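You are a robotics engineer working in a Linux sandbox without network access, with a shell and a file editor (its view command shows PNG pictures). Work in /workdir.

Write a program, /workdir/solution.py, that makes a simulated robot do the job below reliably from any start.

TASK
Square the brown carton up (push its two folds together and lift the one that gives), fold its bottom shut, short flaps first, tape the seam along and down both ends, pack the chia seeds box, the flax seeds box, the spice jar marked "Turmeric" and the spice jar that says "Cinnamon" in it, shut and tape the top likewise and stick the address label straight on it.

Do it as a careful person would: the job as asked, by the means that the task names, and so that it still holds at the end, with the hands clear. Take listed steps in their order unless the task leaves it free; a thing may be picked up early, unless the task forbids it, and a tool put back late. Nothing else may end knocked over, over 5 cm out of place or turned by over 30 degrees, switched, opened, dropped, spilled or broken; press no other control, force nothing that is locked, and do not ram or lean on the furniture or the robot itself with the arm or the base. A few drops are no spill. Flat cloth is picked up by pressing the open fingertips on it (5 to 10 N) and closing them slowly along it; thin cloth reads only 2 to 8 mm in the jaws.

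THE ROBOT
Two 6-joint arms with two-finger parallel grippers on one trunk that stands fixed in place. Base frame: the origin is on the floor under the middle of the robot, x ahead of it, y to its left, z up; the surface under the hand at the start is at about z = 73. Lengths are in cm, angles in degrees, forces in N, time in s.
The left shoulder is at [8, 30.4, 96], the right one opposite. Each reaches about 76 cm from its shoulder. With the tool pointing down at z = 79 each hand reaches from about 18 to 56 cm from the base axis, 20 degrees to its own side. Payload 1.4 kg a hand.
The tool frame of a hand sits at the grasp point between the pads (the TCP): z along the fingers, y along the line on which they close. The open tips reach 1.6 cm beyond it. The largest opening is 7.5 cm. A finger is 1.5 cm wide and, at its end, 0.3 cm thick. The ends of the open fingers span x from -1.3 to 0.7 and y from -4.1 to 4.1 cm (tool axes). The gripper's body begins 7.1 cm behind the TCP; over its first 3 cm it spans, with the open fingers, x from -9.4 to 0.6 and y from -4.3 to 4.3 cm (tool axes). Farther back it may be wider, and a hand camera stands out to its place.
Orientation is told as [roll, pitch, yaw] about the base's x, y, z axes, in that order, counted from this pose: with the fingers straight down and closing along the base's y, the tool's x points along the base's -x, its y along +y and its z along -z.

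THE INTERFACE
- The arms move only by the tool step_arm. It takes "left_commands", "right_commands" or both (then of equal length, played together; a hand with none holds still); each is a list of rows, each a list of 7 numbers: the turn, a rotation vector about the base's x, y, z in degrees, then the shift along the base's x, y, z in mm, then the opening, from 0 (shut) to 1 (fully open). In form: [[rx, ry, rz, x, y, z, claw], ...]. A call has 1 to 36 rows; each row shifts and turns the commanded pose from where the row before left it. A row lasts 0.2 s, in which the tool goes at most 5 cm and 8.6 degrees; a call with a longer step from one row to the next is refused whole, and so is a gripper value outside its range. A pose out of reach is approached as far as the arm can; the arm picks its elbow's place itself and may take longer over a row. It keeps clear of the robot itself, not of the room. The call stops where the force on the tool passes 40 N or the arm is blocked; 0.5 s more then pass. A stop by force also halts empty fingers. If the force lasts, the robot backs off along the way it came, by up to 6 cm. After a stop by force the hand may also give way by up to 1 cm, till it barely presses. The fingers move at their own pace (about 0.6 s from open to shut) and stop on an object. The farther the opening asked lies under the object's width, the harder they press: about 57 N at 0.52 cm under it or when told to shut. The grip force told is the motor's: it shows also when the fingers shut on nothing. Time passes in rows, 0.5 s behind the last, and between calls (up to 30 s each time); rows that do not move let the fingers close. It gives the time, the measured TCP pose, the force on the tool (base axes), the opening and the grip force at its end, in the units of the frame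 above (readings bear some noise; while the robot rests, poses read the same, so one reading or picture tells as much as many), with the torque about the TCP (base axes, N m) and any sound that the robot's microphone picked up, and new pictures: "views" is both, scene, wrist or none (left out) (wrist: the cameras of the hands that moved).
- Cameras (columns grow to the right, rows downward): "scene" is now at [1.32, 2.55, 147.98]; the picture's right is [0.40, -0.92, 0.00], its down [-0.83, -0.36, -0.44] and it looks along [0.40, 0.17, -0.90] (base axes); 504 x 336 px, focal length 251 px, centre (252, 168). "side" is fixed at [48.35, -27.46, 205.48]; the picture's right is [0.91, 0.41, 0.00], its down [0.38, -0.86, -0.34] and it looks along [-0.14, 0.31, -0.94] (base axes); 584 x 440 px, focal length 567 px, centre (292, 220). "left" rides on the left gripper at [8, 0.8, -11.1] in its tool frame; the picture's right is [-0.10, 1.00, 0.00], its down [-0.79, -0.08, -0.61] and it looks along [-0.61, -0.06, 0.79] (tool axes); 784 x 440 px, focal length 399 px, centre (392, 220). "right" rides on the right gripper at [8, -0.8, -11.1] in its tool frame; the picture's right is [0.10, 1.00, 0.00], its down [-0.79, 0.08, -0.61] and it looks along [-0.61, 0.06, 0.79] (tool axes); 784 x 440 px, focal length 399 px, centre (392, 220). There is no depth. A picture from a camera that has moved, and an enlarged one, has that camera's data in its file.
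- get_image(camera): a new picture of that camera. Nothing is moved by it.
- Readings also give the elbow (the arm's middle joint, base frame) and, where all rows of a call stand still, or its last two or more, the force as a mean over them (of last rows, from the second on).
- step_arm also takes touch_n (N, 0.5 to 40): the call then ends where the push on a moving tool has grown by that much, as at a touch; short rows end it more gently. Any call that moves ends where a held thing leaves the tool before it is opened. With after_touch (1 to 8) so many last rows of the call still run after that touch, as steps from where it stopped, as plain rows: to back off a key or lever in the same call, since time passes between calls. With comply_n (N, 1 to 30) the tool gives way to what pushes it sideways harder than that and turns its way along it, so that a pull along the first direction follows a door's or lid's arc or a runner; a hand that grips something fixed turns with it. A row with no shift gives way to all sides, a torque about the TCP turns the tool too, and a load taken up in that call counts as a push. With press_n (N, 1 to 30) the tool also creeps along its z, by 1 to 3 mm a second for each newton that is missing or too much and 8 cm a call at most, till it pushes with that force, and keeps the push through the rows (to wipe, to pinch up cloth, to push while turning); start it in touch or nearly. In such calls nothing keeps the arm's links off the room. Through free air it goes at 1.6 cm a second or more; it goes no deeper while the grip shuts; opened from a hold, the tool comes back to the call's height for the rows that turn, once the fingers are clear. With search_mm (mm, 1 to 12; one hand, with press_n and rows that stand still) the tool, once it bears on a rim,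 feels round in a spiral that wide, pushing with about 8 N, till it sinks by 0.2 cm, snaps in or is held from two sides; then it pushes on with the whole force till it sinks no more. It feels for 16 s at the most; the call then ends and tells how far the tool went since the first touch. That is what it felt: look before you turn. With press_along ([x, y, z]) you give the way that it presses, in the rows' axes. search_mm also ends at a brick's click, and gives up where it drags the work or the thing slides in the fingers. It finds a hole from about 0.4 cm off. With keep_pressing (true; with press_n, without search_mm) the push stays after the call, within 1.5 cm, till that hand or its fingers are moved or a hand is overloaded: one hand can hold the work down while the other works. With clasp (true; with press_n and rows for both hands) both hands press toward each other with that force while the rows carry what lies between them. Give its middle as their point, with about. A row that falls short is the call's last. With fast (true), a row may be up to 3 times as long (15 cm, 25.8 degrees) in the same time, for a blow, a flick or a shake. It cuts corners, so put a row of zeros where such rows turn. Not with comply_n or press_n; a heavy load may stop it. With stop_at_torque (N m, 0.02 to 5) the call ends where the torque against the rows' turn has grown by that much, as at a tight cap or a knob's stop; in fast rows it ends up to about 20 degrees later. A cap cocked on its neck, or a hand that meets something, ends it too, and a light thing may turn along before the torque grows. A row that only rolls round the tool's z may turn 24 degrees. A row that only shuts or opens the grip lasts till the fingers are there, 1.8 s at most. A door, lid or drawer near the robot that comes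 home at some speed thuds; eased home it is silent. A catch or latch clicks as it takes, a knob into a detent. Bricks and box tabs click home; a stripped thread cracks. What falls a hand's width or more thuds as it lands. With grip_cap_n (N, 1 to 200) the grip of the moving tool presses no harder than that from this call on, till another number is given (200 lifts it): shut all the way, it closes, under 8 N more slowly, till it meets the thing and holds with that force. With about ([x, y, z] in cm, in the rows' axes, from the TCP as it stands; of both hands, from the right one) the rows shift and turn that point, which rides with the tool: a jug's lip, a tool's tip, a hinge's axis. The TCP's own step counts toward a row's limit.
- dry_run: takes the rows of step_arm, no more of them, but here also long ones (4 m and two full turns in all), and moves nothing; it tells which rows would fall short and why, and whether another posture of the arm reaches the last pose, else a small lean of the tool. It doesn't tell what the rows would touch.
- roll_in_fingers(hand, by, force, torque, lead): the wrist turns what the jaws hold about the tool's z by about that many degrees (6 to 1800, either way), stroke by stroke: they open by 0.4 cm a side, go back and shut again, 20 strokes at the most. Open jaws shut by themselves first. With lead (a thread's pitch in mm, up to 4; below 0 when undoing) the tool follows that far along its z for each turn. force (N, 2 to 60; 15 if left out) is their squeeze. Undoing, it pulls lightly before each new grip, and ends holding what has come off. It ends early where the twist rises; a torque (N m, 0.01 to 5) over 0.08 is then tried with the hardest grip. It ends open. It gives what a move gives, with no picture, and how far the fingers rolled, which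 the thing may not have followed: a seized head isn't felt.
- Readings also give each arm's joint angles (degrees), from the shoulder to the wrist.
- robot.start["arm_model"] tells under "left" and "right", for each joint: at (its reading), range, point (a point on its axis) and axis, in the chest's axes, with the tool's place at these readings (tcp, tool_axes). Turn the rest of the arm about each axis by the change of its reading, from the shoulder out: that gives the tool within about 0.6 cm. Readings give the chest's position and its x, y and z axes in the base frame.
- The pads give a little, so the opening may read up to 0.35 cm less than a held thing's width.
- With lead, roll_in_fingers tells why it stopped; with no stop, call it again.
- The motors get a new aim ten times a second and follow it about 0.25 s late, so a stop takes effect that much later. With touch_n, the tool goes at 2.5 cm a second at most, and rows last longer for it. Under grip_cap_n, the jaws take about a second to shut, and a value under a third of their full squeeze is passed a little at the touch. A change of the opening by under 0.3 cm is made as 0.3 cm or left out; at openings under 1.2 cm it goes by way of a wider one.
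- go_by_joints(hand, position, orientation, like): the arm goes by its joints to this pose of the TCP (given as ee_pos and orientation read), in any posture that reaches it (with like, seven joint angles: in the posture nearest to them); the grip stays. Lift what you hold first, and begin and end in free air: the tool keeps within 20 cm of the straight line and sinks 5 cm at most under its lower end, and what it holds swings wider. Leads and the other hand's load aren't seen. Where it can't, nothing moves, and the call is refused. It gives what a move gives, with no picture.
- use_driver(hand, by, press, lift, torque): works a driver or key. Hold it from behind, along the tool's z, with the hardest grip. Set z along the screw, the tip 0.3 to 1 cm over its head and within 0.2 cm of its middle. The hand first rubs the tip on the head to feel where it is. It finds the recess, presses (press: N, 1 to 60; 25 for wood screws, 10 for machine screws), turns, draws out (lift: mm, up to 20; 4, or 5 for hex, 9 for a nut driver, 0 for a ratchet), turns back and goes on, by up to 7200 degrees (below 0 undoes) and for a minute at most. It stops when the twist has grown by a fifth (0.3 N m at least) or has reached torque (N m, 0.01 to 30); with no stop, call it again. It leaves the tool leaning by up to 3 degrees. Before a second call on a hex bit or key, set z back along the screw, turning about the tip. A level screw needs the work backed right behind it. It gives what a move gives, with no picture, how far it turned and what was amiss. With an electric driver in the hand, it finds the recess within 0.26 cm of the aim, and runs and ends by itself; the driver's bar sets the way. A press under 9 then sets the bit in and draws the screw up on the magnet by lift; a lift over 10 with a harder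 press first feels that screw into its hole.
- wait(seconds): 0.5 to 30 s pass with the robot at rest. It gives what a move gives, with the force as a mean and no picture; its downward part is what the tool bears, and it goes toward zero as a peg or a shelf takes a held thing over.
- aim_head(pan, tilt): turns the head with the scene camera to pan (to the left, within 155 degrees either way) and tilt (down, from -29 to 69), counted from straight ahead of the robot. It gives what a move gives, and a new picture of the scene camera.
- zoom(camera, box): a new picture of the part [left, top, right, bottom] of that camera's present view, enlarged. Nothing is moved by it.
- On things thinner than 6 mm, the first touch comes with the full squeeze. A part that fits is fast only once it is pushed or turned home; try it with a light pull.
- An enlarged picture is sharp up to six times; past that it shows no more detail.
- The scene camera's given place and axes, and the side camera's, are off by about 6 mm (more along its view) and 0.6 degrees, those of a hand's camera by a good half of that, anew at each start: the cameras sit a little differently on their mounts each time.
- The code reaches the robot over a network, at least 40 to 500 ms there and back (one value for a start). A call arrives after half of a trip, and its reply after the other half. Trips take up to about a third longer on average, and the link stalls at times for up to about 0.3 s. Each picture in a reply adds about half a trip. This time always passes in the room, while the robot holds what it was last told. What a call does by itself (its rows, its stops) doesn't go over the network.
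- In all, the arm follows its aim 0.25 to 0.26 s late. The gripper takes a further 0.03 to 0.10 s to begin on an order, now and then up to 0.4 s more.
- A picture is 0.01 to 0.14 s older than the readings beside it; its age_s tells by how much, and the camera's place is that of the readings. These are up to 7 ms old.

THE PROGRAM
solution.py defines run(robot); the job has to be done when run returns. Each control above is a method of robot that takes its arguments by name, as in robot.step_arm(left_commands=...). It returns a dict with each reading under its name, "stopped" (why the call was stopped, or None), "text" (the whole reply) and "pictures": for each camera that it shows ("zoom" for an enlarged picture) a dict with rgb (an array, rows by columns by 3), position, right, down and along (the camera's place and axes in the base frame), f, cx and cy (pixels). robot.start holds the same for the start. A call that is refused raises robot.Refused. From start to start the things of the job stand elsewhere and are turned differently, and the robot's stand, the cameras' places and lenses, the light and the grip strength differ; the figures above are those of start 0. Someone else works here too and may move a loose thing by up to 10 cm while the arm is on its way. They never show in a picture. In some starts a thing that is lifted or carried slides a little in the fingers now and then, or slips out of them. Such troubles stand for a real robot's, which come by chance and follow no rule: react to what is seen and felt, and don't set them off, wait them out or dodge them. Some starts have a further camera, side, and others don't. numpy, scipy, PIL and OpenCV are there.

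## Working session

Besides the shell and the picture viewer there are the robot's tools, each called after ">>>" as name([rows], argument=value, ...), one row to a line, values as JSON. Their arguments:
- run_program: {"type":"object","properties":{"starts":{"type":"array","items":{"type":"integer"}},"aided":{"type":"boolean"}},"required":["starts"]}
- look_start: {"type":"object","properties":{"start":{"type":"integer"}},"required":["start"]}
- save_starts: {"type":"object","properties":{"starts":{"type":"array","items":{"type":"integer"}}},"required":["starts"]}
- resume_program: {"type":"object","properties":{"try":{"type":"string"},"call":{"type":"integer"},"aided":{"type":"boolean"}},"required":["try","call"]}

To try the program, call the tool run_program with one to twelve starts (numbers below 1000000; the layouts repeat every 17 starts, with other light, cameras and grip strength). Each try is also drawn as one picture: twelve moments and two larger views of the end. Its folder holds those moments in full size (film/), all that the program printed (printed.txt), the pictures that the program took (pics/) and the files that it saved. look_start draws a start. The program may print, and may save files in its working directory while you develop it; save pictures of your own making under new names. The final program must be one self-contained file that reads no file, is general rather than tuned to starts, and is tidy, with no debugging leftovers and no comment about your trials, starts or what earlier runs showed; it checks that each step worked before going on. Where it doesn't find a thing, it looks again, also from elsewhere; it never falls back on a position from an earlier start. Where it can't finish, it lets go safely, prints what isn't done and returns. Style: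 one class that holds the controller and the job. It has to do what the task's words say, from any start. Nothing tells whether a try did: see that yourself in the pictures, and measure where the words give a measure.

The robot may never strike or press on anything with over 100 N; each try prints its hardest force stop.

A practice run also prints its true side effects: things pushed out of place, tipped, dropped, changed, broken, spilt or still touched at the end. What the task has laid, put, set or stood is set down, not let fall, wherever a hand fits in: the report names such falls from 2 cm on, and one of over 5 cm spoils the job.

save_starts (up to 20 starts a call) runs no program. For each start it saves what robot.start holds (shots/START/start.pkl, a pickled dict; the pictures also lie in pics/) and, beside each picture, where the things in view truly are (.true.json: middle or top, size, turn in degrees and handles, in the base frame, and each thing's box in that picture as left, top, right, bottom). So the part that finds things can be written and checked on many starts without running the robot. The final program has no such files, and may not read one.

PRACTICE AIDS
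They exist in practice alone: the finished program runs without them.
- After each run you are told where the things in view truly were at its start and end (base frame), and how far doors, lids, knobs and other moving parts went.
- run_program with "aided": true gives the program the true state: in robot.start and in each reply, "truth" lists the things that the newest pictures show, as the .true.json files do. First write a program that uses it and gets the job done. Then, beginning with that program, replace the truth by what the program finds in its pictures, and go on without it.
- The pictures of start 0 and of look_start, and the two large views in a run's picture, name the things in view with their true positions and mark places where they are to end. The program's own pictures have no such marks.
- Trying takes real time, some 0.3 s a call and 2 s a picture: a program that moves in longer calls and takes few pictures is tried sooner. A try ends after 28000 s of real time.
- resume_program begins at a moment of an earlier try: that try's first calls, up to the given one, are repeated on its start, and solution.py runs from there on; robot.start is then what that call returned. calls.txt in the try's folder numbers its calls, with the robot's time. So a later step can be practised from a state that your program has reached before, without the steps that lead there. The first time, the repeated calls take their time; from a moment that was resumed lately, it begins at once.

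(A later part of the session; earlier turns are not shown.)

View /workdir/view/a.png

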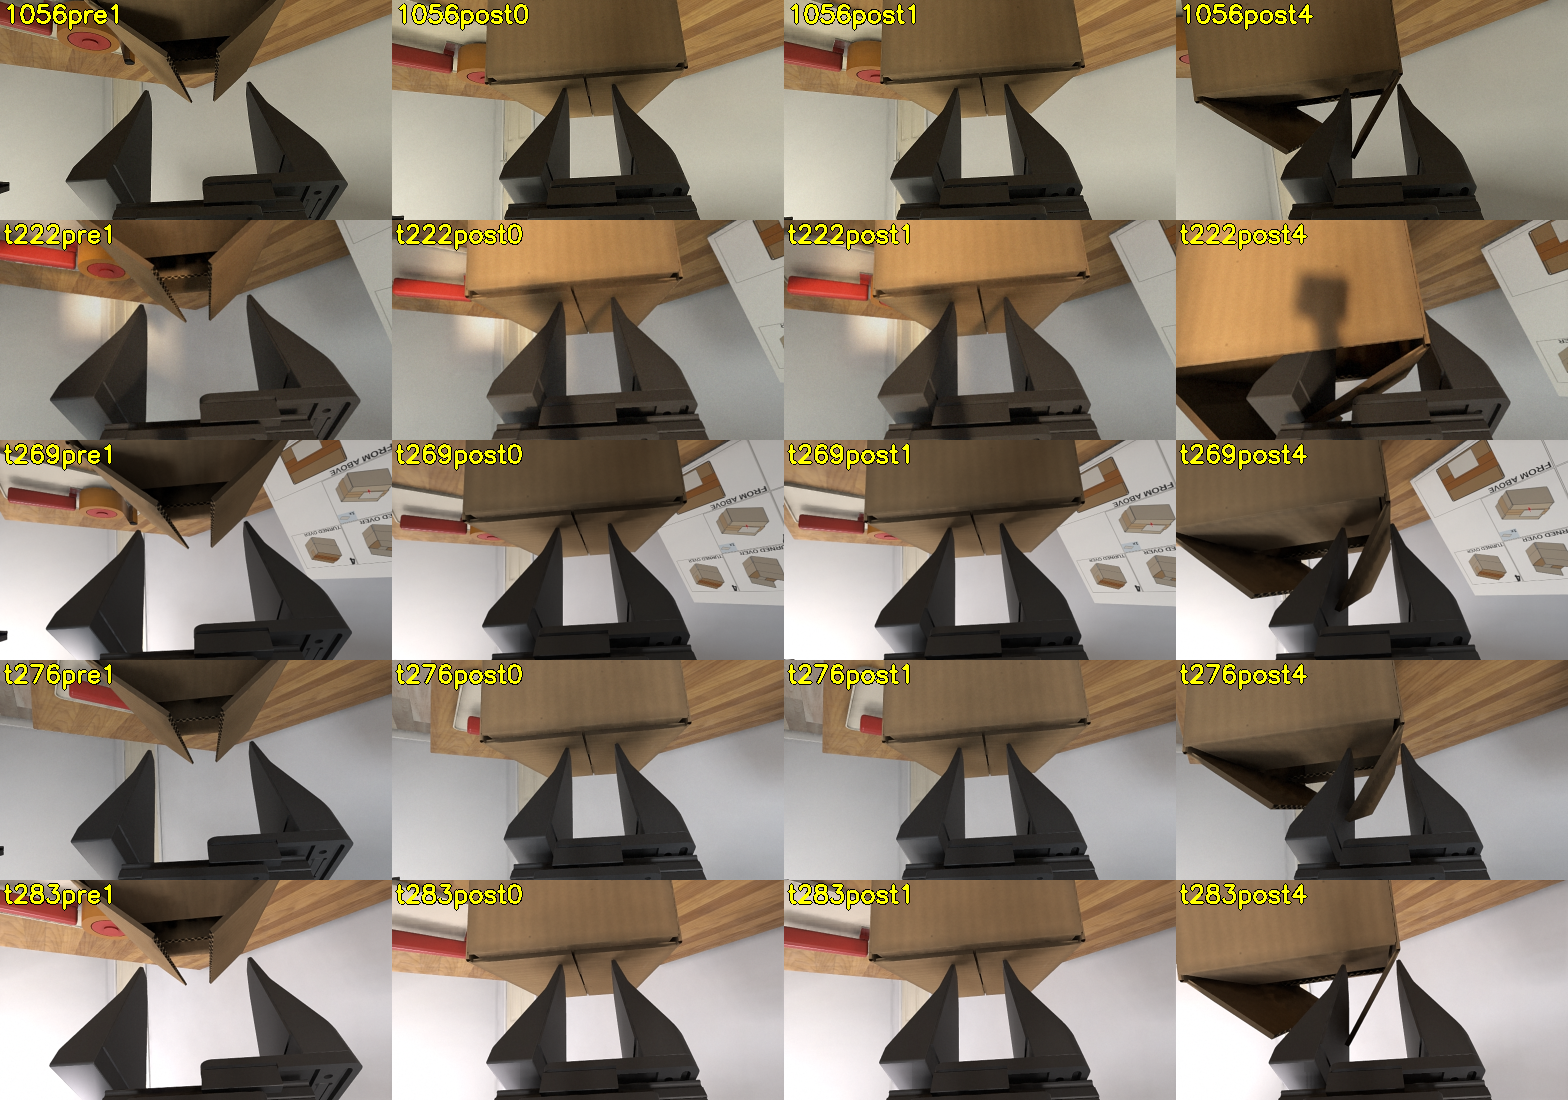

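```bash
cd /workdir && ls src && wc -l src/*.py && cat src/j_tape.py
```

```text
a_geometry.py
b_models.py
b_vision.py
c_control.py
d_capture.py
e_calibrate.py
f_survey.py
g_open.py
h_carry.py
i_fold.py
j_gun.py
j_tape.py
k_pack.py
l_label.py
m_job.py
z_run.py
   273 src/a_geometry.py
   262 src/b_models.py
   260 src/b_vision.py
   322 src/c_control.py
    95 src/d_capture.py
    95 src/e_calibrate.py
   270 src/f_survey.py
   239 src/g_open.py
   174 src/h_carry.py
   131 src/i_fold.py
    95 src/j_gun.py
   177 src/j_tape.py
   195 src/k_pack.py
   127 src/l_label.py
   121 src/m_job.py
     4 src/z_run.py
  2840 total

    # ------------------------------------------------------------ taping

    def roller_way(self, path):
        """Waypoints for the gun. A row has the roller's place along the seam and over it, the tilt and the push."""
        along, over, tilt, push_along, push_up = np.array(path, float).T
        top, held = carton_top(self.carton), self.load['right']['frame']
        frames = (top @ shift(np.outer(along, X) + np.outer(over, Z)) @ turn(Y, tilt) @ pose(np.column_stack([-Z, X, -Y]))
                  @ shift(-ROLLER) @ np.linalg.inv(held))
        pushes = np.outer(push_along, top[:3, 0]) + np.outer(push_up, Z)
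        return [pushing(frame, push, apply(held, ROLLER)) for frame, push in zip(frames, pushes)]

    def roller_place(self):
        """Where the roller is along the seam, across it and over it."""
        return apply(np.linalg.inv(carton_top(self.carton)) @ self.hand_pose('right') @ self.load['right']['frame'], ROLLER)

    def gun_sweep(self, way):
        """The balls that the right arm and the gun pass through on a way."""
        centres, radii = self.along('right', np.array([frame for frame, _ in way]))
        return centres.reshape(-1, 3), np.tile(radii, len(way))

    def seam_offset(self, frame):
        """The shift across the seam that the left hand, aimed at a pose over the carton, lacks by its own camera's view."""
        across = self.carton['frame'][:3, 1]
        seen, quality = fit_best([self.hand_picture('left')], lambda v: outline(carton_solids(moved(self.carton, v))),
                                 np.outer([0, -1.2, 1.2], across), (.4, .4, .3), blurs=(.35, .18, .08))
        lag = apply(frame, TIP * Z) - self.fingertip('left')
        self.note('seam', quality, seen @ self.carton['frame'][:3, :3], lag @ self.carton['frame'][:3, :3])
        return (seen * (quality > .2) + lag) @ across * across

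    def hold_long_flaps(self, other):
        """Presses both long flaps shut with the left fingers near the seam's left end. Returns their pose."""
        angles, openings = np.array([45, 60, 75, 90]), [7.5, 7.5, 6.8, 4.9, 3.8, 3.4]
        heights = np.r_[9, 6, 4.6 * cos(angles) + .1]
        lean, side = grid([35, 45, 55], [1, -1])
        grips = tool(np.outer(sin(lean), X) - np.outer(cos(lean), Z), -np.outer(side, X), np.zeros(3))
        aside = 3.2 * (sin(self.carton['upper'][NEAR]) - sin(self.carton['upper'][FAR]))
        tips = np.column_stack([np.full(6, -5), aside * np.array([1, 1, 1, .5, 0, 0]), heights])
        way = self.choose('hold the long flaps', 'left', carton_top(self.carton) @ shift(tips) @ grips[:, None],
                          self.obstacles(['carton']), abs(lean - 45) / 20, opening=np.array(openings), other=other)
        self.travel('left', way[0], FULL_OPENING, hold=0)
        self.move('left', way[1], step=1.2)
        way = shift(self.seam_offset(way[1])) @ way
        self.move('left', way[1])
        for frame, angle, opening in zip(way[2:], angles, openings[2:]):
            self.move('left', pushing(frame, -16 * sin(angle) * Z), opening=opening)
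            self.note('press', (self.fingertip('left') - apply(frame, TIP * Z)) @ self.carton['frame'][:3, :3])
        picture = self.look(corners(slab(carton_top(self.carton), (LENGTH, WIDTH, FLAP))))
        if any(flute_angle(picture, self.carton, wall, .055) is not None for wall in (NEAR, FAR)):
            raise Trouble('the long flaps did not shut')
        self.carton, = self.with_flaps([90], NEAR, FAR)
        return way[-1]

    def hold_edge(self, gun_way):
        """Moves the left fingertips from the seam to the far edge of the carton's top, and presses there. Returns their pose."""
        place, lean, heading, roll = grid([-6, -2, 2, 6], [30, 45, 58], [-90, -65, -40, -15, 10], [0, 45, -45, 90, -90, 180])
        ahead = np.column_stack([cos(heading), sin(heading), 0 * heading])
        grips = tool(ahead * sin(lean)[:, None] - np.outer(cos(lean), Z), -ahead, np.outer(place, X) + (WIDTH / 2 - .9) * Y)
        ways = carton_top(self.carton) @ shift([(0, 0, 3.5), (0, 0, .3)]) @ (grips @ turn(Z, roll))[:, None]
        cost = abs(lean - 30) / 40 + abs(place) / 15 + abs(sin(roll)) / 5

        def both_ways(index):
            return {'left': [pushing(ways[index, 1], -16 * Z)] * len(gun_way) + [ways[index, 0]], 'right': gun_way}

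        above, down = self.choose('steady the carton', 'left', ways, self.obstacles(), cost, both_ways,
                                  opening=0, tips=4, other=self.gun_sweep(gun_way))
        seam = self.aim['left'][0]
        self.move('left', seam, shift(3.5 * Z) @ seam)
        self.travel('left', above, 0, hold=0)
        self.move('left', down, pushing(down, -16 * Z), step=1)
        return down

    def roll_tape(self, path, backing=None, leeway=2.8, **options):
        """Leads the roller along a path, against the left hand's hold if given. Returns what was heard."""
        ways = {'right': self.roller_way(path)}
        if backing is not None:
            along = carton_top(self.carton)[:3, 0]
            ways['left'] = [pushing(backing, -16 * Z - .7 * row[3] * along) for row in path]
        self.heard = ''
        self.follow(ways, **{'step': .6, 'hold': 2, **options})
        self.note('roll', self.roller_place(), self.heard.replace('heard:', '')[:24])
        if np.linalg.norm(self.roller_place()[::2] - path[-1][:2]) > leeway:
            raise Trouble('the roller got stuck')
        return self.heard

    def tape_right_end(self, backing):
        """Rolls up the right end wall and over its edge. Returns where along the seam it has felt that wall."""
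        end, on = ROLLER_END, ROLLER_RADIUS
        for low in -4.1, -3.3:
            self.roll_tape([(end + 2, low, 5, 0, 0)], step=1.5)
            sounds = self.roll_tape([(end, low, 5, 0, 0), (end, low, 5, -5, 0)], backing, hold=3)
            wall = self.roller_place()[0] - .3
            sounds += self.roll_tape([(end, -.6, 5, -5, 0)], backing)
            wall = max(wall, self.roller_place()[0])
            clear = max(wall, end) + .7
            self.roll_tape([(wall, -.6, 5, 0, 0), (clear, -.6, 5, 0, 0)], backing, step=.8)
            if 'rip' in sounds and 'snap' not in sounds:
                break
        for inside in wall - 2.7, wall - 4:
            self.roll_tape([(clear, 2, 5, 0, 0), (inside, 2, 5, 0, 0), (inside, on - .7, 5, 0, 0)], step=.8)
            if self.roller_place()[0] < wall - 2:
                break
        self.roll_tape([(inside - 1, on, 5, 0, -6)])
        if self.roller_place()[2] < .1:
            raise Trouble('the roller slipped off the edge')
        return wall

    def tape_seam(self):
        """Runs tape up the right end wall, along the seam and down the left end wall, and cuts it there."""
        end, on, low = ROLLER_END, ROLLER_RADIUS, -4.5
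        start = [(end + 2, -4, 5, 0, 0), (end, -4, 5, -5, 0), (end + .7, 2, 5, 0, 0), (end - 3, on, 5, 0, -6)]
        along = [(1, on, 0, 0, -6), (-4, on, -20, 0, -6), (-7, on, -45, 0, -6), (-8.3, on, -58, 0, -5)]
        down = [(-end, -1.2, -58, 0, 0), (-end, -1.2, -58, 5, 0), (-end, low, -58, 5, 0)]
        cut = [(-end, low, tilt, 5, 0) for tilt in (-38, -31, -24, -17)]
        away = [(-end - 3, low + 1, -38, 0, 0), (-end - 3, 4, -38, 0, 0)]

        def over(beyond):
            return [(-8.5, 1.6, -58, 0, 0), (beyond, 1.6, -58, 0, 0), (beyond, -1.2, -58, 0, 0)]

        self.travel('right', self.roller_way([(end + 5.5, -3, 5, 0, 0)])[0][0], hold=3)
        self.measure_gun()
        backing = self.hold_long_flaps(self.gun_sweep(self.roller_way(start + along[:1])))
        beyond = min(self.tape_right_end(backing) - 2 * end - .4, -end - .6)
        self.roll_tape(along[:1])
        level = self.roller_place()[2]
        backing = self.hold_edge(self.roller_way(along + over(beyond - 1) + down + cut[:2] + away))
        self.roll_tape(along[1:], backing, leeway=5)
        if self.roller_place()[2] > level - 1.5:  # else it has rolled over the edge by itself
            for farther in 0, 1:
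                self.roll_tape(over(beyond - farther)[farther:], backing)
                if self.roller_place()[2] < level - .9:
                    break
            sunk = np.array([0, np.clip(self.roller_place()[2] - level + 2.1, 0, 1.2), 0, 0, 0])
            self.roll_tape(np.array([over(beyond - farther)[-1], *down[:2]]) - sunk, backing, hold=3)
        self.roll_tape(down[2:], backing)
        for row in cut:
            if 'snap' in self.roll_tape([row], backing):
                break
        self.roll_tape([(*row[:3], 0, 0), *away], backing, step=1.5, hold=0)
        self.move('left', backing, shift(4 * Z) @ backing, hold=0)
        self.park('left')

    def tape_contrast(self, picture, along, heights):
        """How much more points in the plane of the seam show the colour of tape than the board to their sides does."""
        def blueness(across):
            points = apply(carton_top(self.carton), np.column_stack(grid(along, across, heights)))
            return tones(sample(picture['rgb'], project(picture, points)[None])[0])[:, 1]

        self.note('tape', np.median(blueness([-5, 5])) - np.percentile(blueness([-.8, .8]), [50, 70]))
        return np.median(blueness([-5, 5])) - blueness([-.8, .8])

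    def is_taped(self):
        """Whether the flaps lie shut and tape shows on the seam and on both end walls, as far as these can be seen."""
        if self.carton['upper'][[NEAR, FAR]].min() < 78:
            return False
        top, end = carton_top(self.carton), LENGTH / 2 + BOARD
        self.clear_view(corners(slab(top, (LENGTH + 2, WIDTH, 0))))
        picture = self.look(corners(box(top, (-12, -8, -6), (12, 8, 0))), 4)
        seam, left_tail = (np.linspace(-8, 8, 17), [-.3]), ([-end], np.linspace(-1.2, -3.6, 5))
        if not all(np.mean(self.tape_contrast(picture, *part) > .3) > .7 for part in (seam, left_tail)):
            return False
        right_tail = apply(top, (end, 0, -3))
        picture = self.glance('right', right_tail, unit(top[:3, 0] + .6 * Z))
        edge_on = unit(picture['position'] - right_tail) @ top[:3, 0] < .2
        return edge_on or np.median(self.tape_contrast(picture, [end], np.linspace(-1.2, -3, 5))) > .15

    def tape_shut(self):
        """Tapes the seam, lays the gun down and looks whether the tape holds the flaps."""
        if not self.is_taped():
            self.shut_long_flaps()
            self.fetch_gun()
            self.tape_seam()
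            self.lay_gun(self.gun_rest)
            self.check_carton(*self.with_flaps([42], NEAR, FAR), skew=0, flaps=(6, 0, 6, 0))
            if not self.is_taped():
                raise Trouble('the tape does not hold the seam')
        self.carton = dict(self.carton, upper=np.full(4, 90.), taped=True)
```

```bash
cd /workdir && cat dev/hold.py
```

```text
def run(robot):
    import sys
    out = sys.stdout; sys.stdout = open('log.txt', 'w', buffering=1)
    b = Dev(robot); b.last = 4
    try:
        b.do_job()
        so, hp = b.seam_offset, b.hand_picture
        for k, (error, fix) in enumerate([(0, 0), (0, 1), (1.5, 1), (-1.5, 1), (1.8, 0)]):
            print('CASE', error, fix)
            true = b.carton; b.carton = moved(true, error * true['frame'][:3, 1])
            b.seam_offset = lambda f: so(f) * fix
            def picture(h, tag='pre'):
                p = hp(h); keep(f'{tag}{k}', (p, true, error)); return p
            b.hand_picture = picture
            try: b.hold_long_flaps(())
            except Trouble as e: print('TROUBLE', e)
            picture('left', 'post')
            f = b.aim['left'][0]
            b.move('left', f, shift(2 * Z) @ f, opening=6); b.move('left', shift(9 * Z) @ f, opening=7.5)
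            b.carton = true; b.check_carton(flaps=(5, 6, 5, 6))
    except Exception: traceback.print_exc(file=sys.stdout)
    sys.stdout = out
```

```bash
cd /workdir && cat src/c_control.py src/m_job.py
```

```text
class CartonPacker:
    """Controls the two arms and does the job."""

    def __init__(self, robot):
        self.robot = robot
        self.reading = robot.start
        self.random = np.random.default_rng(0)
        self.heard = ''
        self.whim = 0  # how far choices may stray from the best, so that a second try differs from the first
        # What the calibration finds: the joints' offsets and give under load, and how bases and cameras sit.
        self.errors = {hand: np.zeros(10) for hand in SIDE}
        self.base_error = {hand: np.eye(4) for hand in SIDE}
        self.mount_error = {hand: np.eye(4) for hand in SIDE}
        self.head_error = np.eye(4)
        self.head = None
        # What each arm was last told: as the controller knows it, and as pose and wrench in the room.
        self.told = {hand: self.read_pose(hand) for hand in SIDE}
        self.aim = {hand: (self.hand_pose(hand), np.zeros(6)) for hand in SIDE}
        self.opening = {hand: self.reading[hand + '_gripper_width'] for hand in SIDE}
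        self.load = {hand: None for hand in SIDE}
        # Obstacles by name, each a list of boxes.
        self.solids = {
            'table': [box(np.eye(4), (10, -120, 50), (150, 120, TABLE))],
            'robot': [box(np.eye(4), (-30, -43, 80), (17.3, 43, 89.5)), box(np.eye(4), (-14, -5, 88), (0, 5, 145)),
                      box(np.eye(4), (-14, -11, 139), (7, 11, 160))],
            'room': [box(np.eye(4), (-30, 68, 50), (150, 120, 200)), box(np.eye(4), (80, -120, 50), (150, 120, 200))],
            'unknown': [box(np.eye(4), (10, -120, 50), (150, 120, 83)), box(np.eye(4), (62, -12, 50), (99, 60, 105))]}
        self.carton = None
        self.things = {}
        self.sizes = {name: sizes[0] for name, (_, _, sizes) in THINGS.items()}
        self.dropped = {}  # for goods that have slipped from a hand, the sizes in which they may now be seen
        self.wood = None
        self.table_edge = None
        self.gun_home = self.gun_rest = None
        self.label_plan = None
        self.packed = {}

    # ------------------------------------------------------------ readings and kinematics

    def call(self, name, **arguments):
        reply = getattr(self.robot, name)(**arguments)
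        if 'left_ee_pos' in reply:
            self.reading = reply
        self.heard += ''.join(line for line in reply['text'].splitlines() if line.startswith('heard'))
        return reply

    def read_pose(self, hand):
        rotation = Rotation.from_euler('xyz', self.reading[hand + '_orientation'], degrees=True).as_matrix()
        return pose(rotation @ DOWN, self.reading[hand + '_ee_pos'])

    @staticmethod
    def joint_error(hand, angles, errors):
        return errors[:6] + np.r_[0, errors[6:10], 0] * own_weight(hand, angles)

    def hand_angles(self, hand):
        angles = inverse(hand, self.read_pose(hand))[0]
        return angles + self.joint_error(hand, angles, self.errors[hand])

    def pose_at(self, hand, angles):
        return self.base_error[hand] @ forward(hand, angles)[0]

    def hand_pose(self, hand):
        """Where the hand truly is."""
        return self.pose_at(hand, self.hand_angles(hand))

    def fingertip(self, hand):
        return apply(self.hand_pose(hand), TIP * Z)

    def width(self, hand):
        return self.reading[hand + '_gripper_width']

    def solve(self, hand, frames):
        """True joint angles for poses, and their margin to the limits and to full stretch in degrees."""
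        angles, slack = inverse(hand, np.linalg.inv(self.base_error[hand]) @ frames)
        read = angles - self.errors[hand][:6]
        margin = np.minimum(read - LOWER - (0, 0, 0, 0, 6, 0), UPPER - (0, 0, 0, 0, 6, 0) - read).min(-1)
        return angles, np.minimum(margin, 8 * slack)

    def aimed_angles(self, hand):
        return self.solve(hand, self.aim[hand][0])[0]

    # ------------------------------------------------------------ keeping clear

    def balls(self, hand, angles=None, opening=None):
        angles = self.aimed_angles(hand) if angles is None else angles
        opening = self.opening[hand] if opening is None else opening
        load = self.load[hand]['balls'] if self.load[hand] else np.zeros((0, 4))
        centres, radii = arm_balls(hand, angles, opening, load)
        return apply(self.base_error[hand], centres), radii

    def obstacles(self, without=()):
        solids = dict(self.solids)
        if self.carton and 'carton' not in without:
            solids.update({name: [panel] for name, panel in carton_panels(self.carton).items()})
            solids['packed'] = [slab(self.carton['frame'] @ place, self.sizes[name]) for name, place in self.packed.items()]
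        return [solid for name, group in solids.items() if name not in without for solid in group]

    def gaps(self, hand, angles, obstacles, opening=None, tips=0, other=None):
        """The gaps in each posture from an arm to itself, to the other arm and to each obstacle.

        tips is the number of balls from each fingertip up that do not count.
        other holds the other arm's balls, as it stands if left out; () leaves that arm out.
        """
        centres, radii = self.balls(hand, angles, opening)
        centres, radii = centres[..., 2 * tips:, :], radii[2 * tips:]
        gaps = np.full((*centres.shape[:-2], 2 + len(obstacles)), 9.)
        flat = centres.reshape(-1, 3)
        low, high = flat.min(0) - 9, flat.max(0) + 9
        for index, solid in enumerate(obstacles, 2):
            extent = corners(solid).reshape(-1, 3)
            if (extent.max(0) > low).all() and (extent.min(0) < high).all():
                gaps[..., index] = (box_distance(centres[..., :-2, :], solid) - radii[:-2]).min(-1)
        other = self.along(OTHER[hand], self.aim[OTHER[hand]][0]) if other is None else other
        own = (centres[..., -4:, :], radii[-4:] - .5)
        pairs = [(centres[..., :-13, :], radii[:-13], *own)] + ([(centres, widened(radii), *other)] if other else [])
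        for index, (mine, my_radii, theirs, their_radii) in enumerate(pairs):
            square = ((mine**2).sum(-1)[..., :, None] + (theirs**2).sum(-1)[..., None, :]
                      - 2 * mine @ np.swapaxes(theirs, -1, -2))
            gaps[..., index] = (np.sqrt(np.maximum(square, 0)) - my_radii[:, None] - their_radii).min((-1, -2)) - .5
        return gaps

    def clearance(self, hand, angles, obstacles, opening=None, **options):
        """The room around an arm in each posture."""
        return self.gaps(hand, angles, obstacles, opening, **options).min(-1, initial=9)

    def rate(self, hand, candidates, obstacles, **options):
        """How comfortably the arm passes each row of poses: below 0 it cannot, 1 is ample."""
        angles, margin = self.solve(hand, candidates)
        jump = abs(np.diff(angles, axis=1)).max((1, 2), initial=0)
        rating = np.minimum(np.minimum((margin.min(1) - 1) / 8, (100 - jump) / 20), 1.)
        hopeful = np.flatnonzero(rating > -.5)
        for part in np.array_split(hopeful, len(hopeful) * candidates.shape[1] // 1500 + 1):
            if len(part):
                room = self.clearance(hand, angles[part], obstacles, **options).min(1)
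                rating[part] = np.minimum(rating[part], room / 1.2)
        return rating

    def permitted(self, ways):
        """Whether the controller, which has its own measure of the robot's bulk, would let hands follow ways."""
        rows, lead_in, length = {}, 8, max(map(len, ways.values()))
        for hand, way in ways.items():
            frames = self.commands(hand, [with_wrench(waypoint) for waypoint in (*way, *[way[-1]] * (length - len(way)))])
            approach = forward(hand, np.linspace(*inverse(hand, np.array([self.told[hand], frames[0]]))[0], lead_in))[0]
            rows[hand + '_commands'] = [[*row, .5] for row in steps_between(np.concatenate([approach, frames])).tolist()]
        short = re.findall(r'fall short: row ([\d, ]+)', self.call('dry_run', **rows)['text'])
        return all(int(numbers.split()[-1]) < lead_in for numbers in short)

    def best(self, what, rating, cost=0, ways_of=None):
        """The index of the best of the rated ways to do something; ways_of gives the hands' ways for a dry run."""
        merit, rating = rating - cost + self.whim * self.random.uniform(size=len(rating)), rating.copy()
        for _ in range(40):
            if rating.max() <= -.15:
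                break
            index = int(np.argmax(np.where(rating > min(.2, rating.max() - .05), merit, -np.inf)))
            if ways_of is None or self.permitted(ways_of(index)):
                return index
            rating[index] = -1
        raise Trouble('found no way to ' + what)

    def best_plan(self, what, plans):
        return plans[self.best(what, *np.array([(plan['rating'], plan['cost']) for plan in plans]).T)]

    def choose(self, what, hand, candidates, obstacles, cost=0, ways_of=None, **options):
        return candidates[self.best(what, self.rate(hand, candidates, obstacles, **options), cost, ways_of)]

    def along(self, hand, frames, opening=None):
        """An arm's balls at each of some poses."""
        centres, radii = self.balls(hand, self.solve(hand, frames)[0], opening)
        return centres, widened(radii)

    def plan(self, hand, start, goal, obstacles):
        """Joint angles at the corners of a free way (two trees of postures grown towards each other).

        Near its ends the way may come as close to a thing as the end is; while none is found, by and by to all things.
        """
        weights = np.array([.7, .7, .6, .4, .35, .25])
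        ends = np.array([start, goal])
        end_gaps = np.minimum(self.gaps(hand, ends, obstacles), 2.5) - .25

        def free(a, b):
            steps = int(np.linalg.norm((b - a) * weights) / 1.2) + 2
            way = a + (b - a) * np.linspace(0, 1, steps)[:, None]
            from_ends = np.linalg.norm((way[:, None] - ends) * weights, axis=-1, keepdims=True)
            needed = np.minimum((end_gaps + .12 * np.maximum(from_ends - 2, 0)).min(1), 2.5)
            same_posture = abs(self.solve(hand, self.pose_at(hand, way))[0] - way).max() < 2
            return same_posture and (self.gaps(hand, way, obstacles) >= needed).all()

        way = [start, goal] if free(start, goal) else None
        trees = [[[start]], [[goal]]]
        low, high = LOWER + self.errors[hand][:6] + 8, UPPER + self.errors[hand][:6] - 8
        for attempt in range(1500):
            if way:
                break
            end_gaps += .01 * (end_gaps.min(1, keepdims=True) - end_gaps)
            grown, met = trees[attempt % 2], trees[1 - attempt % 2]
            spread = self.random.uniform(8, 50)
            wish = start + (goal - start) * self.random.uniform() + self.random.normal(0, spread, 6) + (0, -10, 0, 0, 0, 0)
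            wish = np.clip(wish, low + (0, 0, 15, 0, 8, 0), high - (0, 0, 0, 0, 8, 0))
            branch = min(grown, key=lambda b: np.linalg.norm((b[-1] - wish) * weights))
            wish = branch[-1] + (wish - branch[-1]) * min(1, 35 / np.linalg.norm((wish - branch[-1]) * weights))
            if free(branch[-1], wish):
                grown.append(branch + [wish])
                for twig in sorted(met, key=lambda b: np.linalg.norm((b[-1] - wish) * weights))[:2]:
                    if free(wish, twig[-1]):
                        way = (grown[-1] + twig[::-1])[::-1 if attempt % 2 else 1]
                        break
        if not way:
            raise Trouble(f'found no free way for the {hand} arm')
        for _ in range(12 if len(way) > 2 else 0):
            a, b = np.sort(self.random.uniform(-.5, len(way) - .5, 2)).clip(0, len(way) - 1)
            first, last = (way[int(t)] + (way[math.ceil(t)] - way[int(t)]) * (t % 1) for t in (a, b))
            if math.ceil(b) - int(a) > 1 and free(first, last):
                way = way[:math.ceil(a)] + [first, last] + way[int(b) + 1:]
        return way

    # ------------------------------------------------------------ moving

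    def follow(self, ways, step=2., hold=1, openings=None, **options):
        """Leads hands through waypoints, each a pose or (pose, wrench that the hand exerts about its TCP).

        The joints are soft, so a wrench is made by aiming each joint as far beyond its place as it will give.
        """
        traces = {hand: [self.aim[hand]] for hand in ways}
        for waypoints in zip(*ways.values()):
            legs, count = {}, 1
            for hand, waypoint in zip(ways, waypoints):
                first, pushed = traces[hand][-1]
                last, push = with_wrench(waypoint)
                turned, moved = between(first, last), last[:3, 3] - first[:3, 3]
                legs[hand] = first, pushed, turned, moved, push - pushed
                effort = np.linalg.norm((push - pushed) * (1, 1, 1, .05, .05, .05))
                count = max(count, math.ceil(np.linalg.norm(moved) / step + effort / 2.5 - 1e-6),
                            math.ceil(np.linalg.norm(turned) / min(7, 3 + 2 * step) + effort / 5 - 1e-6))
            for hand, (first, pushed, turned, moved, more) in legs.items():
                traces[hand] += [(pose(spin(turned * t) @ first[:3, :3], first[:3, 3] + moved * t), pushed + more * t)
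                                 for t in np.arange(1, count + 1) / count]
        self.opening.update(openings or {})
        targets = {hand: self.commands(hand, trace[1:] + trace[-1:] * hold) for hand, trace in traces.items()}
        reply = self.send(targets, options)
        self.aim.update({hand: trace[-1] for hand, trace in traces.items()})
        return reply

    def commands(self, hand, trace):
        """The poses to tell the controller so that the hand takes the poses and exerts the wrenches."""
        frames, wrenches = np.array([t[0] for t in trace]), np.array([t[1] for t in trace])
        angles, margin = self.solve(hand, frames)
        if margin.min() < -10:
            raise Trouble(f'the {hand} arm cannot reach that far')
        if self.load[hand]:
            lift = self.load[hand]['weight'] * Z
            wrenches[:, :3] += lift
            wrenches[:, 3:] += np.cross(frames[:, :3, :3] @ self.load[hand]['centre'], lift)
        angles = angles + joint_torques(hand, angles, wrenches) / STIFFNESS \
            - self.joint_error(hand, angles, self.errors[hand])
        return forward(hand, np.clip(angles, LOWER + (.5, .5, 16, .5, 2, .5), UPPER - (.5, .5, .5, .5, 2, .5)))[0]

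    def send(self, targets, options):
        """Turns the poses into rows and plays them."""
        moves = {hand: steps_between(np.array([self.told[hand], *frames])) for hand, frames in targets.items()}
        splits = np.max([np.maximum(np.linalg.norm(move[:, :3], axis=1) / 8.4, np.linalg.norm(move[:, 3:], axis=1) / 49)
                         for move in moves.values()], 0).astype(int) + 1
        rows = {hand: [[*row, min(1., self.opening[hand] / FULL_OPENING)]
                       for row in np.repeat(move / splits[:, None], splits, 0).round(5).tolist()]
                for hand, move in moves.items()}
        total = int(splits.sum())
        for part in np.array_split(np.arange(total), math.ceil(total / 36)):
            reply = self.call('step_arm', **{hand + '_commands': rows[hand][part[0]:part[-1] + 1] for hand in rows},
                              **options)
            if reply['stopped'] or 'out of reach' in reply['text']:
                for hand in rows:
                    self.stay(hand)
                raise Trouble('an arm was stopped: ' + str(reply['stopped'] or 'out of reach'))
        self.told.update({hand: frames[-1] for hand, frames in targets.items()})
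        return reply

    def stay(self, hand):
        """Tells a stopped arm to stay where it is, so that its aim is known again."""
        self.told[hand], self.aim[hand] = self.read_pose(hand), (self.hand_pose(hand), np.zeros(6))
        with contextlib.suppress(self.robot.Refused):
            self.call('go_by_joints', hand=hand, position=self.reading[hand + '_ee_pos'],
                      orientation=self.reading[hand + '_orientation'], like=self.reading[hand + '_joint angles'])

    def move(self, hand, *waypoints, opening=None, **options):
        return self.follow({hand: waypoints}, openings=None if opening is None else {hand: opening}, **options)

    def grip(self, hand, opening, hold=3, **options):
        return self.move(hand, self.aim[hand], opening=opening, hold=hold, **options)

    def steer(self, hand, frames, step=1.):
        """Leads a hand through poses, the first in free air, and makes up at each for its lag. Returns that correction."""
        correction = np.eye(4)
        for frame, limit in zip(frames, itertools.chain([3], itertools.repeat(1.4))):
            self.move(hand, frame @ correction, step=step, hold=2)
            lag = np.linalg.inv(self.hand_pose(hand)) @ frame
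            self.note('steer', frame[:3, :3] @ lag[:3, 3], between(self.hand_pose(hand), frame))
            if np.linalg.norm(apply(lag, TIP * Z) - TIP * Z) > limit:
                raise Trouble(f'something is in the way of the {hand} hand')
            correction = correction @ lag
        return correction

    def travel(self, hand, goal, opening=None, without=(), **options):
        """Takes a hand to a pose round all that is in its way."""
        if opening is not None and abs(opening - self.opening[hand]) > .05:
            self.grip(hand, opening, hold=1)
        angles = self.solve(hand, goal)[0]
        way = self.plan(hand, self.aimed_angles(hand), angles, self.obstacles(without))
        frames = []
        for a, b in zip(way, way[1:]):
            fine = self.pose_at(hand, a + (b - a) * np.linspace(0, 1, 12)[:, None])
            count = max(np.linalg.norm(np.diff(fine[:, :3, 3], axis=0), axis=1).sum() / 3.4,
                        np.linalg.norm(between(fine[:-1], fine[1:]), axis=1).sum() / 6, abs(b - a).max() / 7)
            if count > .01:
                speeds = np.r_[.5, np.ones(math.ceil(count) - 1), .5]
                frames += list(self.pose_at(hand, a + (b - a) * (np.cumsum(speeds) / speeds.sum())[:, None]))
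        return self.move(hand, *frames, goal, step=4.5, **options)

    def park(self, *hands):
        for hand in hands or SIDE:
            goal = standing(20, 55 * SIDE[hand], 60 * SIDE[hand], 100) @ pose(DOWN)
            if not np.allclose(goal, self.aim[hand][0], atol=.01):
                self.travel(hand, goal, hold=0)


    # ------------------------------------------------------------ the job

    def set_upright(self, place):
        """Stands the lying carton up at a place."""
        for _ in range(3):
            if not lying(self.carton):
                self.place_carton(*self.free_place(*place), slack=3.5)
                return
            if abs(self.carton['skew'] - 90) > 12:
                self.square_up()
            self.align_carton()
            before = self.carton
            self.stand_up(*self.free_place(*place))
            self.check_carton(before, flaps=5)
        raise Trouble('the carton does not stand')

    def lay_over(self):
        """Tips the carton, whose upper end is taped shut, on to its side."""
        for _ in range(3):
            if self.carton['lower'].min() > 80:
                return
            self.face_carton(-70)
            self.place_carton(*self.free_place(*TAPING_PLACE[:2], np.clip(yaw_of(self.carton['frame']), -95, -47)))
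            before = self.carton
            self.tumble_carton(49.5, self.free_place(46, -16, -90)[1])
            self.check_carton(before, *falls(self.carton), skew=0)
        raise Trouble('the carton does not tip over')

    def back_off(self, hand):
        """Lets go of a flap and draws the hand a little away from all that it is near."""
        frame = self.aim[hand][0]
        if not self.load[hand] and self.opening[hand] == 0 and self.width(hand) > .1:
            self.grip(hand, min(self.width(hand) + 1.5, FULL_OPENING))
        directions = unit([Z, Z - frame[:3, 2], .2 * Z - frame[:3, 2], Z - X, Z + Y, Z - Y])
        ways = shift(directions[:, None] * np.array([1, 2.5, 4, 6])[:, None]) @ frame
        angles, margin = self.solve(hand, ways)
        room = np.minimum(self.clearance(hand, angles, self.obstacles()), 2).mean(1)
        if room.max() < 2 and margin.min(1).max() > 0:
            self.move(hand, *ways[np.argmax(room - 9 * (margin.min(1) < 0))], step=1.2)

    def put_down(self, hand):
        """Sets what a hand holds back where it was taken; the label stays in the fingers."""
        name = self.load[hand]['name']
        if name == 'tape gun':
            self.lay_gun(self.gun_rest)
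        elif name != 'label':
            down = self.load[hand]['taken']
            self.travel(hand, shift(6 * Z) @ down)
            self.move(hand, down, step=.8, hold=2)
            self.load[hand] = None
            self.grip(hand, jaws_for(self.sizes[name]))
            self.note_thing(name, self.things[name])
            self.move(hand, shift(7 * Z) @ down)

    def free_hands(self):
        """Stops all pushing, sets down what the hands hold and parks them."""
        self.follow({hand: [self.hand_pose(hand)] for hand in SIDE}, step=3)
        for hand in SIDE:
            name = self.load[hand] and self.load[hand]['name']
            if name and name != 'label' and self.width(hand) < 1:
                self.load[hand] = None
                if name in PLACES:
                    self.dropped[name] = THINGS[name][2]
                    self.things[name][:2] = self.fingertip(hand)[:2]
        for hand in sorted(SIDE, key=lambda hand: bool(self.load[hand])):
            self.back_off(hand)
        for hand in sorted(SIDE, key=lambda hand: bool(self.load[hand])):
            if self.load[hand]:
                self.put_down(hand)
            self.park(hand)

    def recover(self):
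        """Frees the hands and looks where everything is now."""
        self.free_hands()
        if self.solids['unknown']:
            return
        picture = self.overview()
        self.take_tone_of_wood(picture)
        gone = [*self.packed] + ['label'] * bool(self.label_plan)
        self.find_things([name for name in THINGS if name not in gone], picture)
        self.search(self.find_gun, picture, self.solids['trays'][1][0][:3, 3])
        may_tip = self.carton['skew'] > 75 if lying(self.carton) else self.carton['upper'].min() > 80 and not self.packed
        self.find_carton(self.carton, *falls(self.carton) * bool(may_tip))

    def steps(self):
        def closing(end):
            return [(f'fold the short {end} flaps', self.shut_short_flaps), (f'fold the long {end} flaps', self.shut_long_flaps),
                    (f'tape the {end}', self.tape_shut)]

        return [('look the table over', self.survey), ('square the carton up', self.square_up),
                ('stand the carton bottom up', lambda: self.set_upright(FOLDING_PLACE)), *closing('bottom'),
                ('tip the carton over', self.lay_over), ('stand the carton upright', lambda: self.set_upright(PACKING_PLACE)),
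                *((f'pack the {name}', lambda name=name: self.pack(name)) for name in PLACES), *closing('top'),
                ('stick the label on', self.stick_label), ('put the tape gun back', self.return_gun),
                ('take the hands away', self.park)]

    def insist(self, step):
        """Tries a step a few times. Returns None once it has worked, else what went wrong."""
        for attempt in range(5):
            self.whim = .12 * attempt
            try:
                if attempt:
                    self.recover()
                step()
                return None
            except (Trouble, self.robot.Refused, ArithmeticError, LookupError, ValueError, cv2.error) as error:
                trouble = str(error)
                print(f'Setback: {trouble}.')
                self.note('TROUBLE', trouble)
        return trouble

    def do_job(self):
        steps = self.steps()
        for index, (_, step) in enumerate(steps):
            trouble = self.insist(step)
            if trouble:
                self.insist(self.free_hands)
                print(f'Gave up: {trouble}. Not done:', ', '.join(name for name, _ in steps[index:]))
                return
        print('The carton is packed, taped and labelled.')
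```

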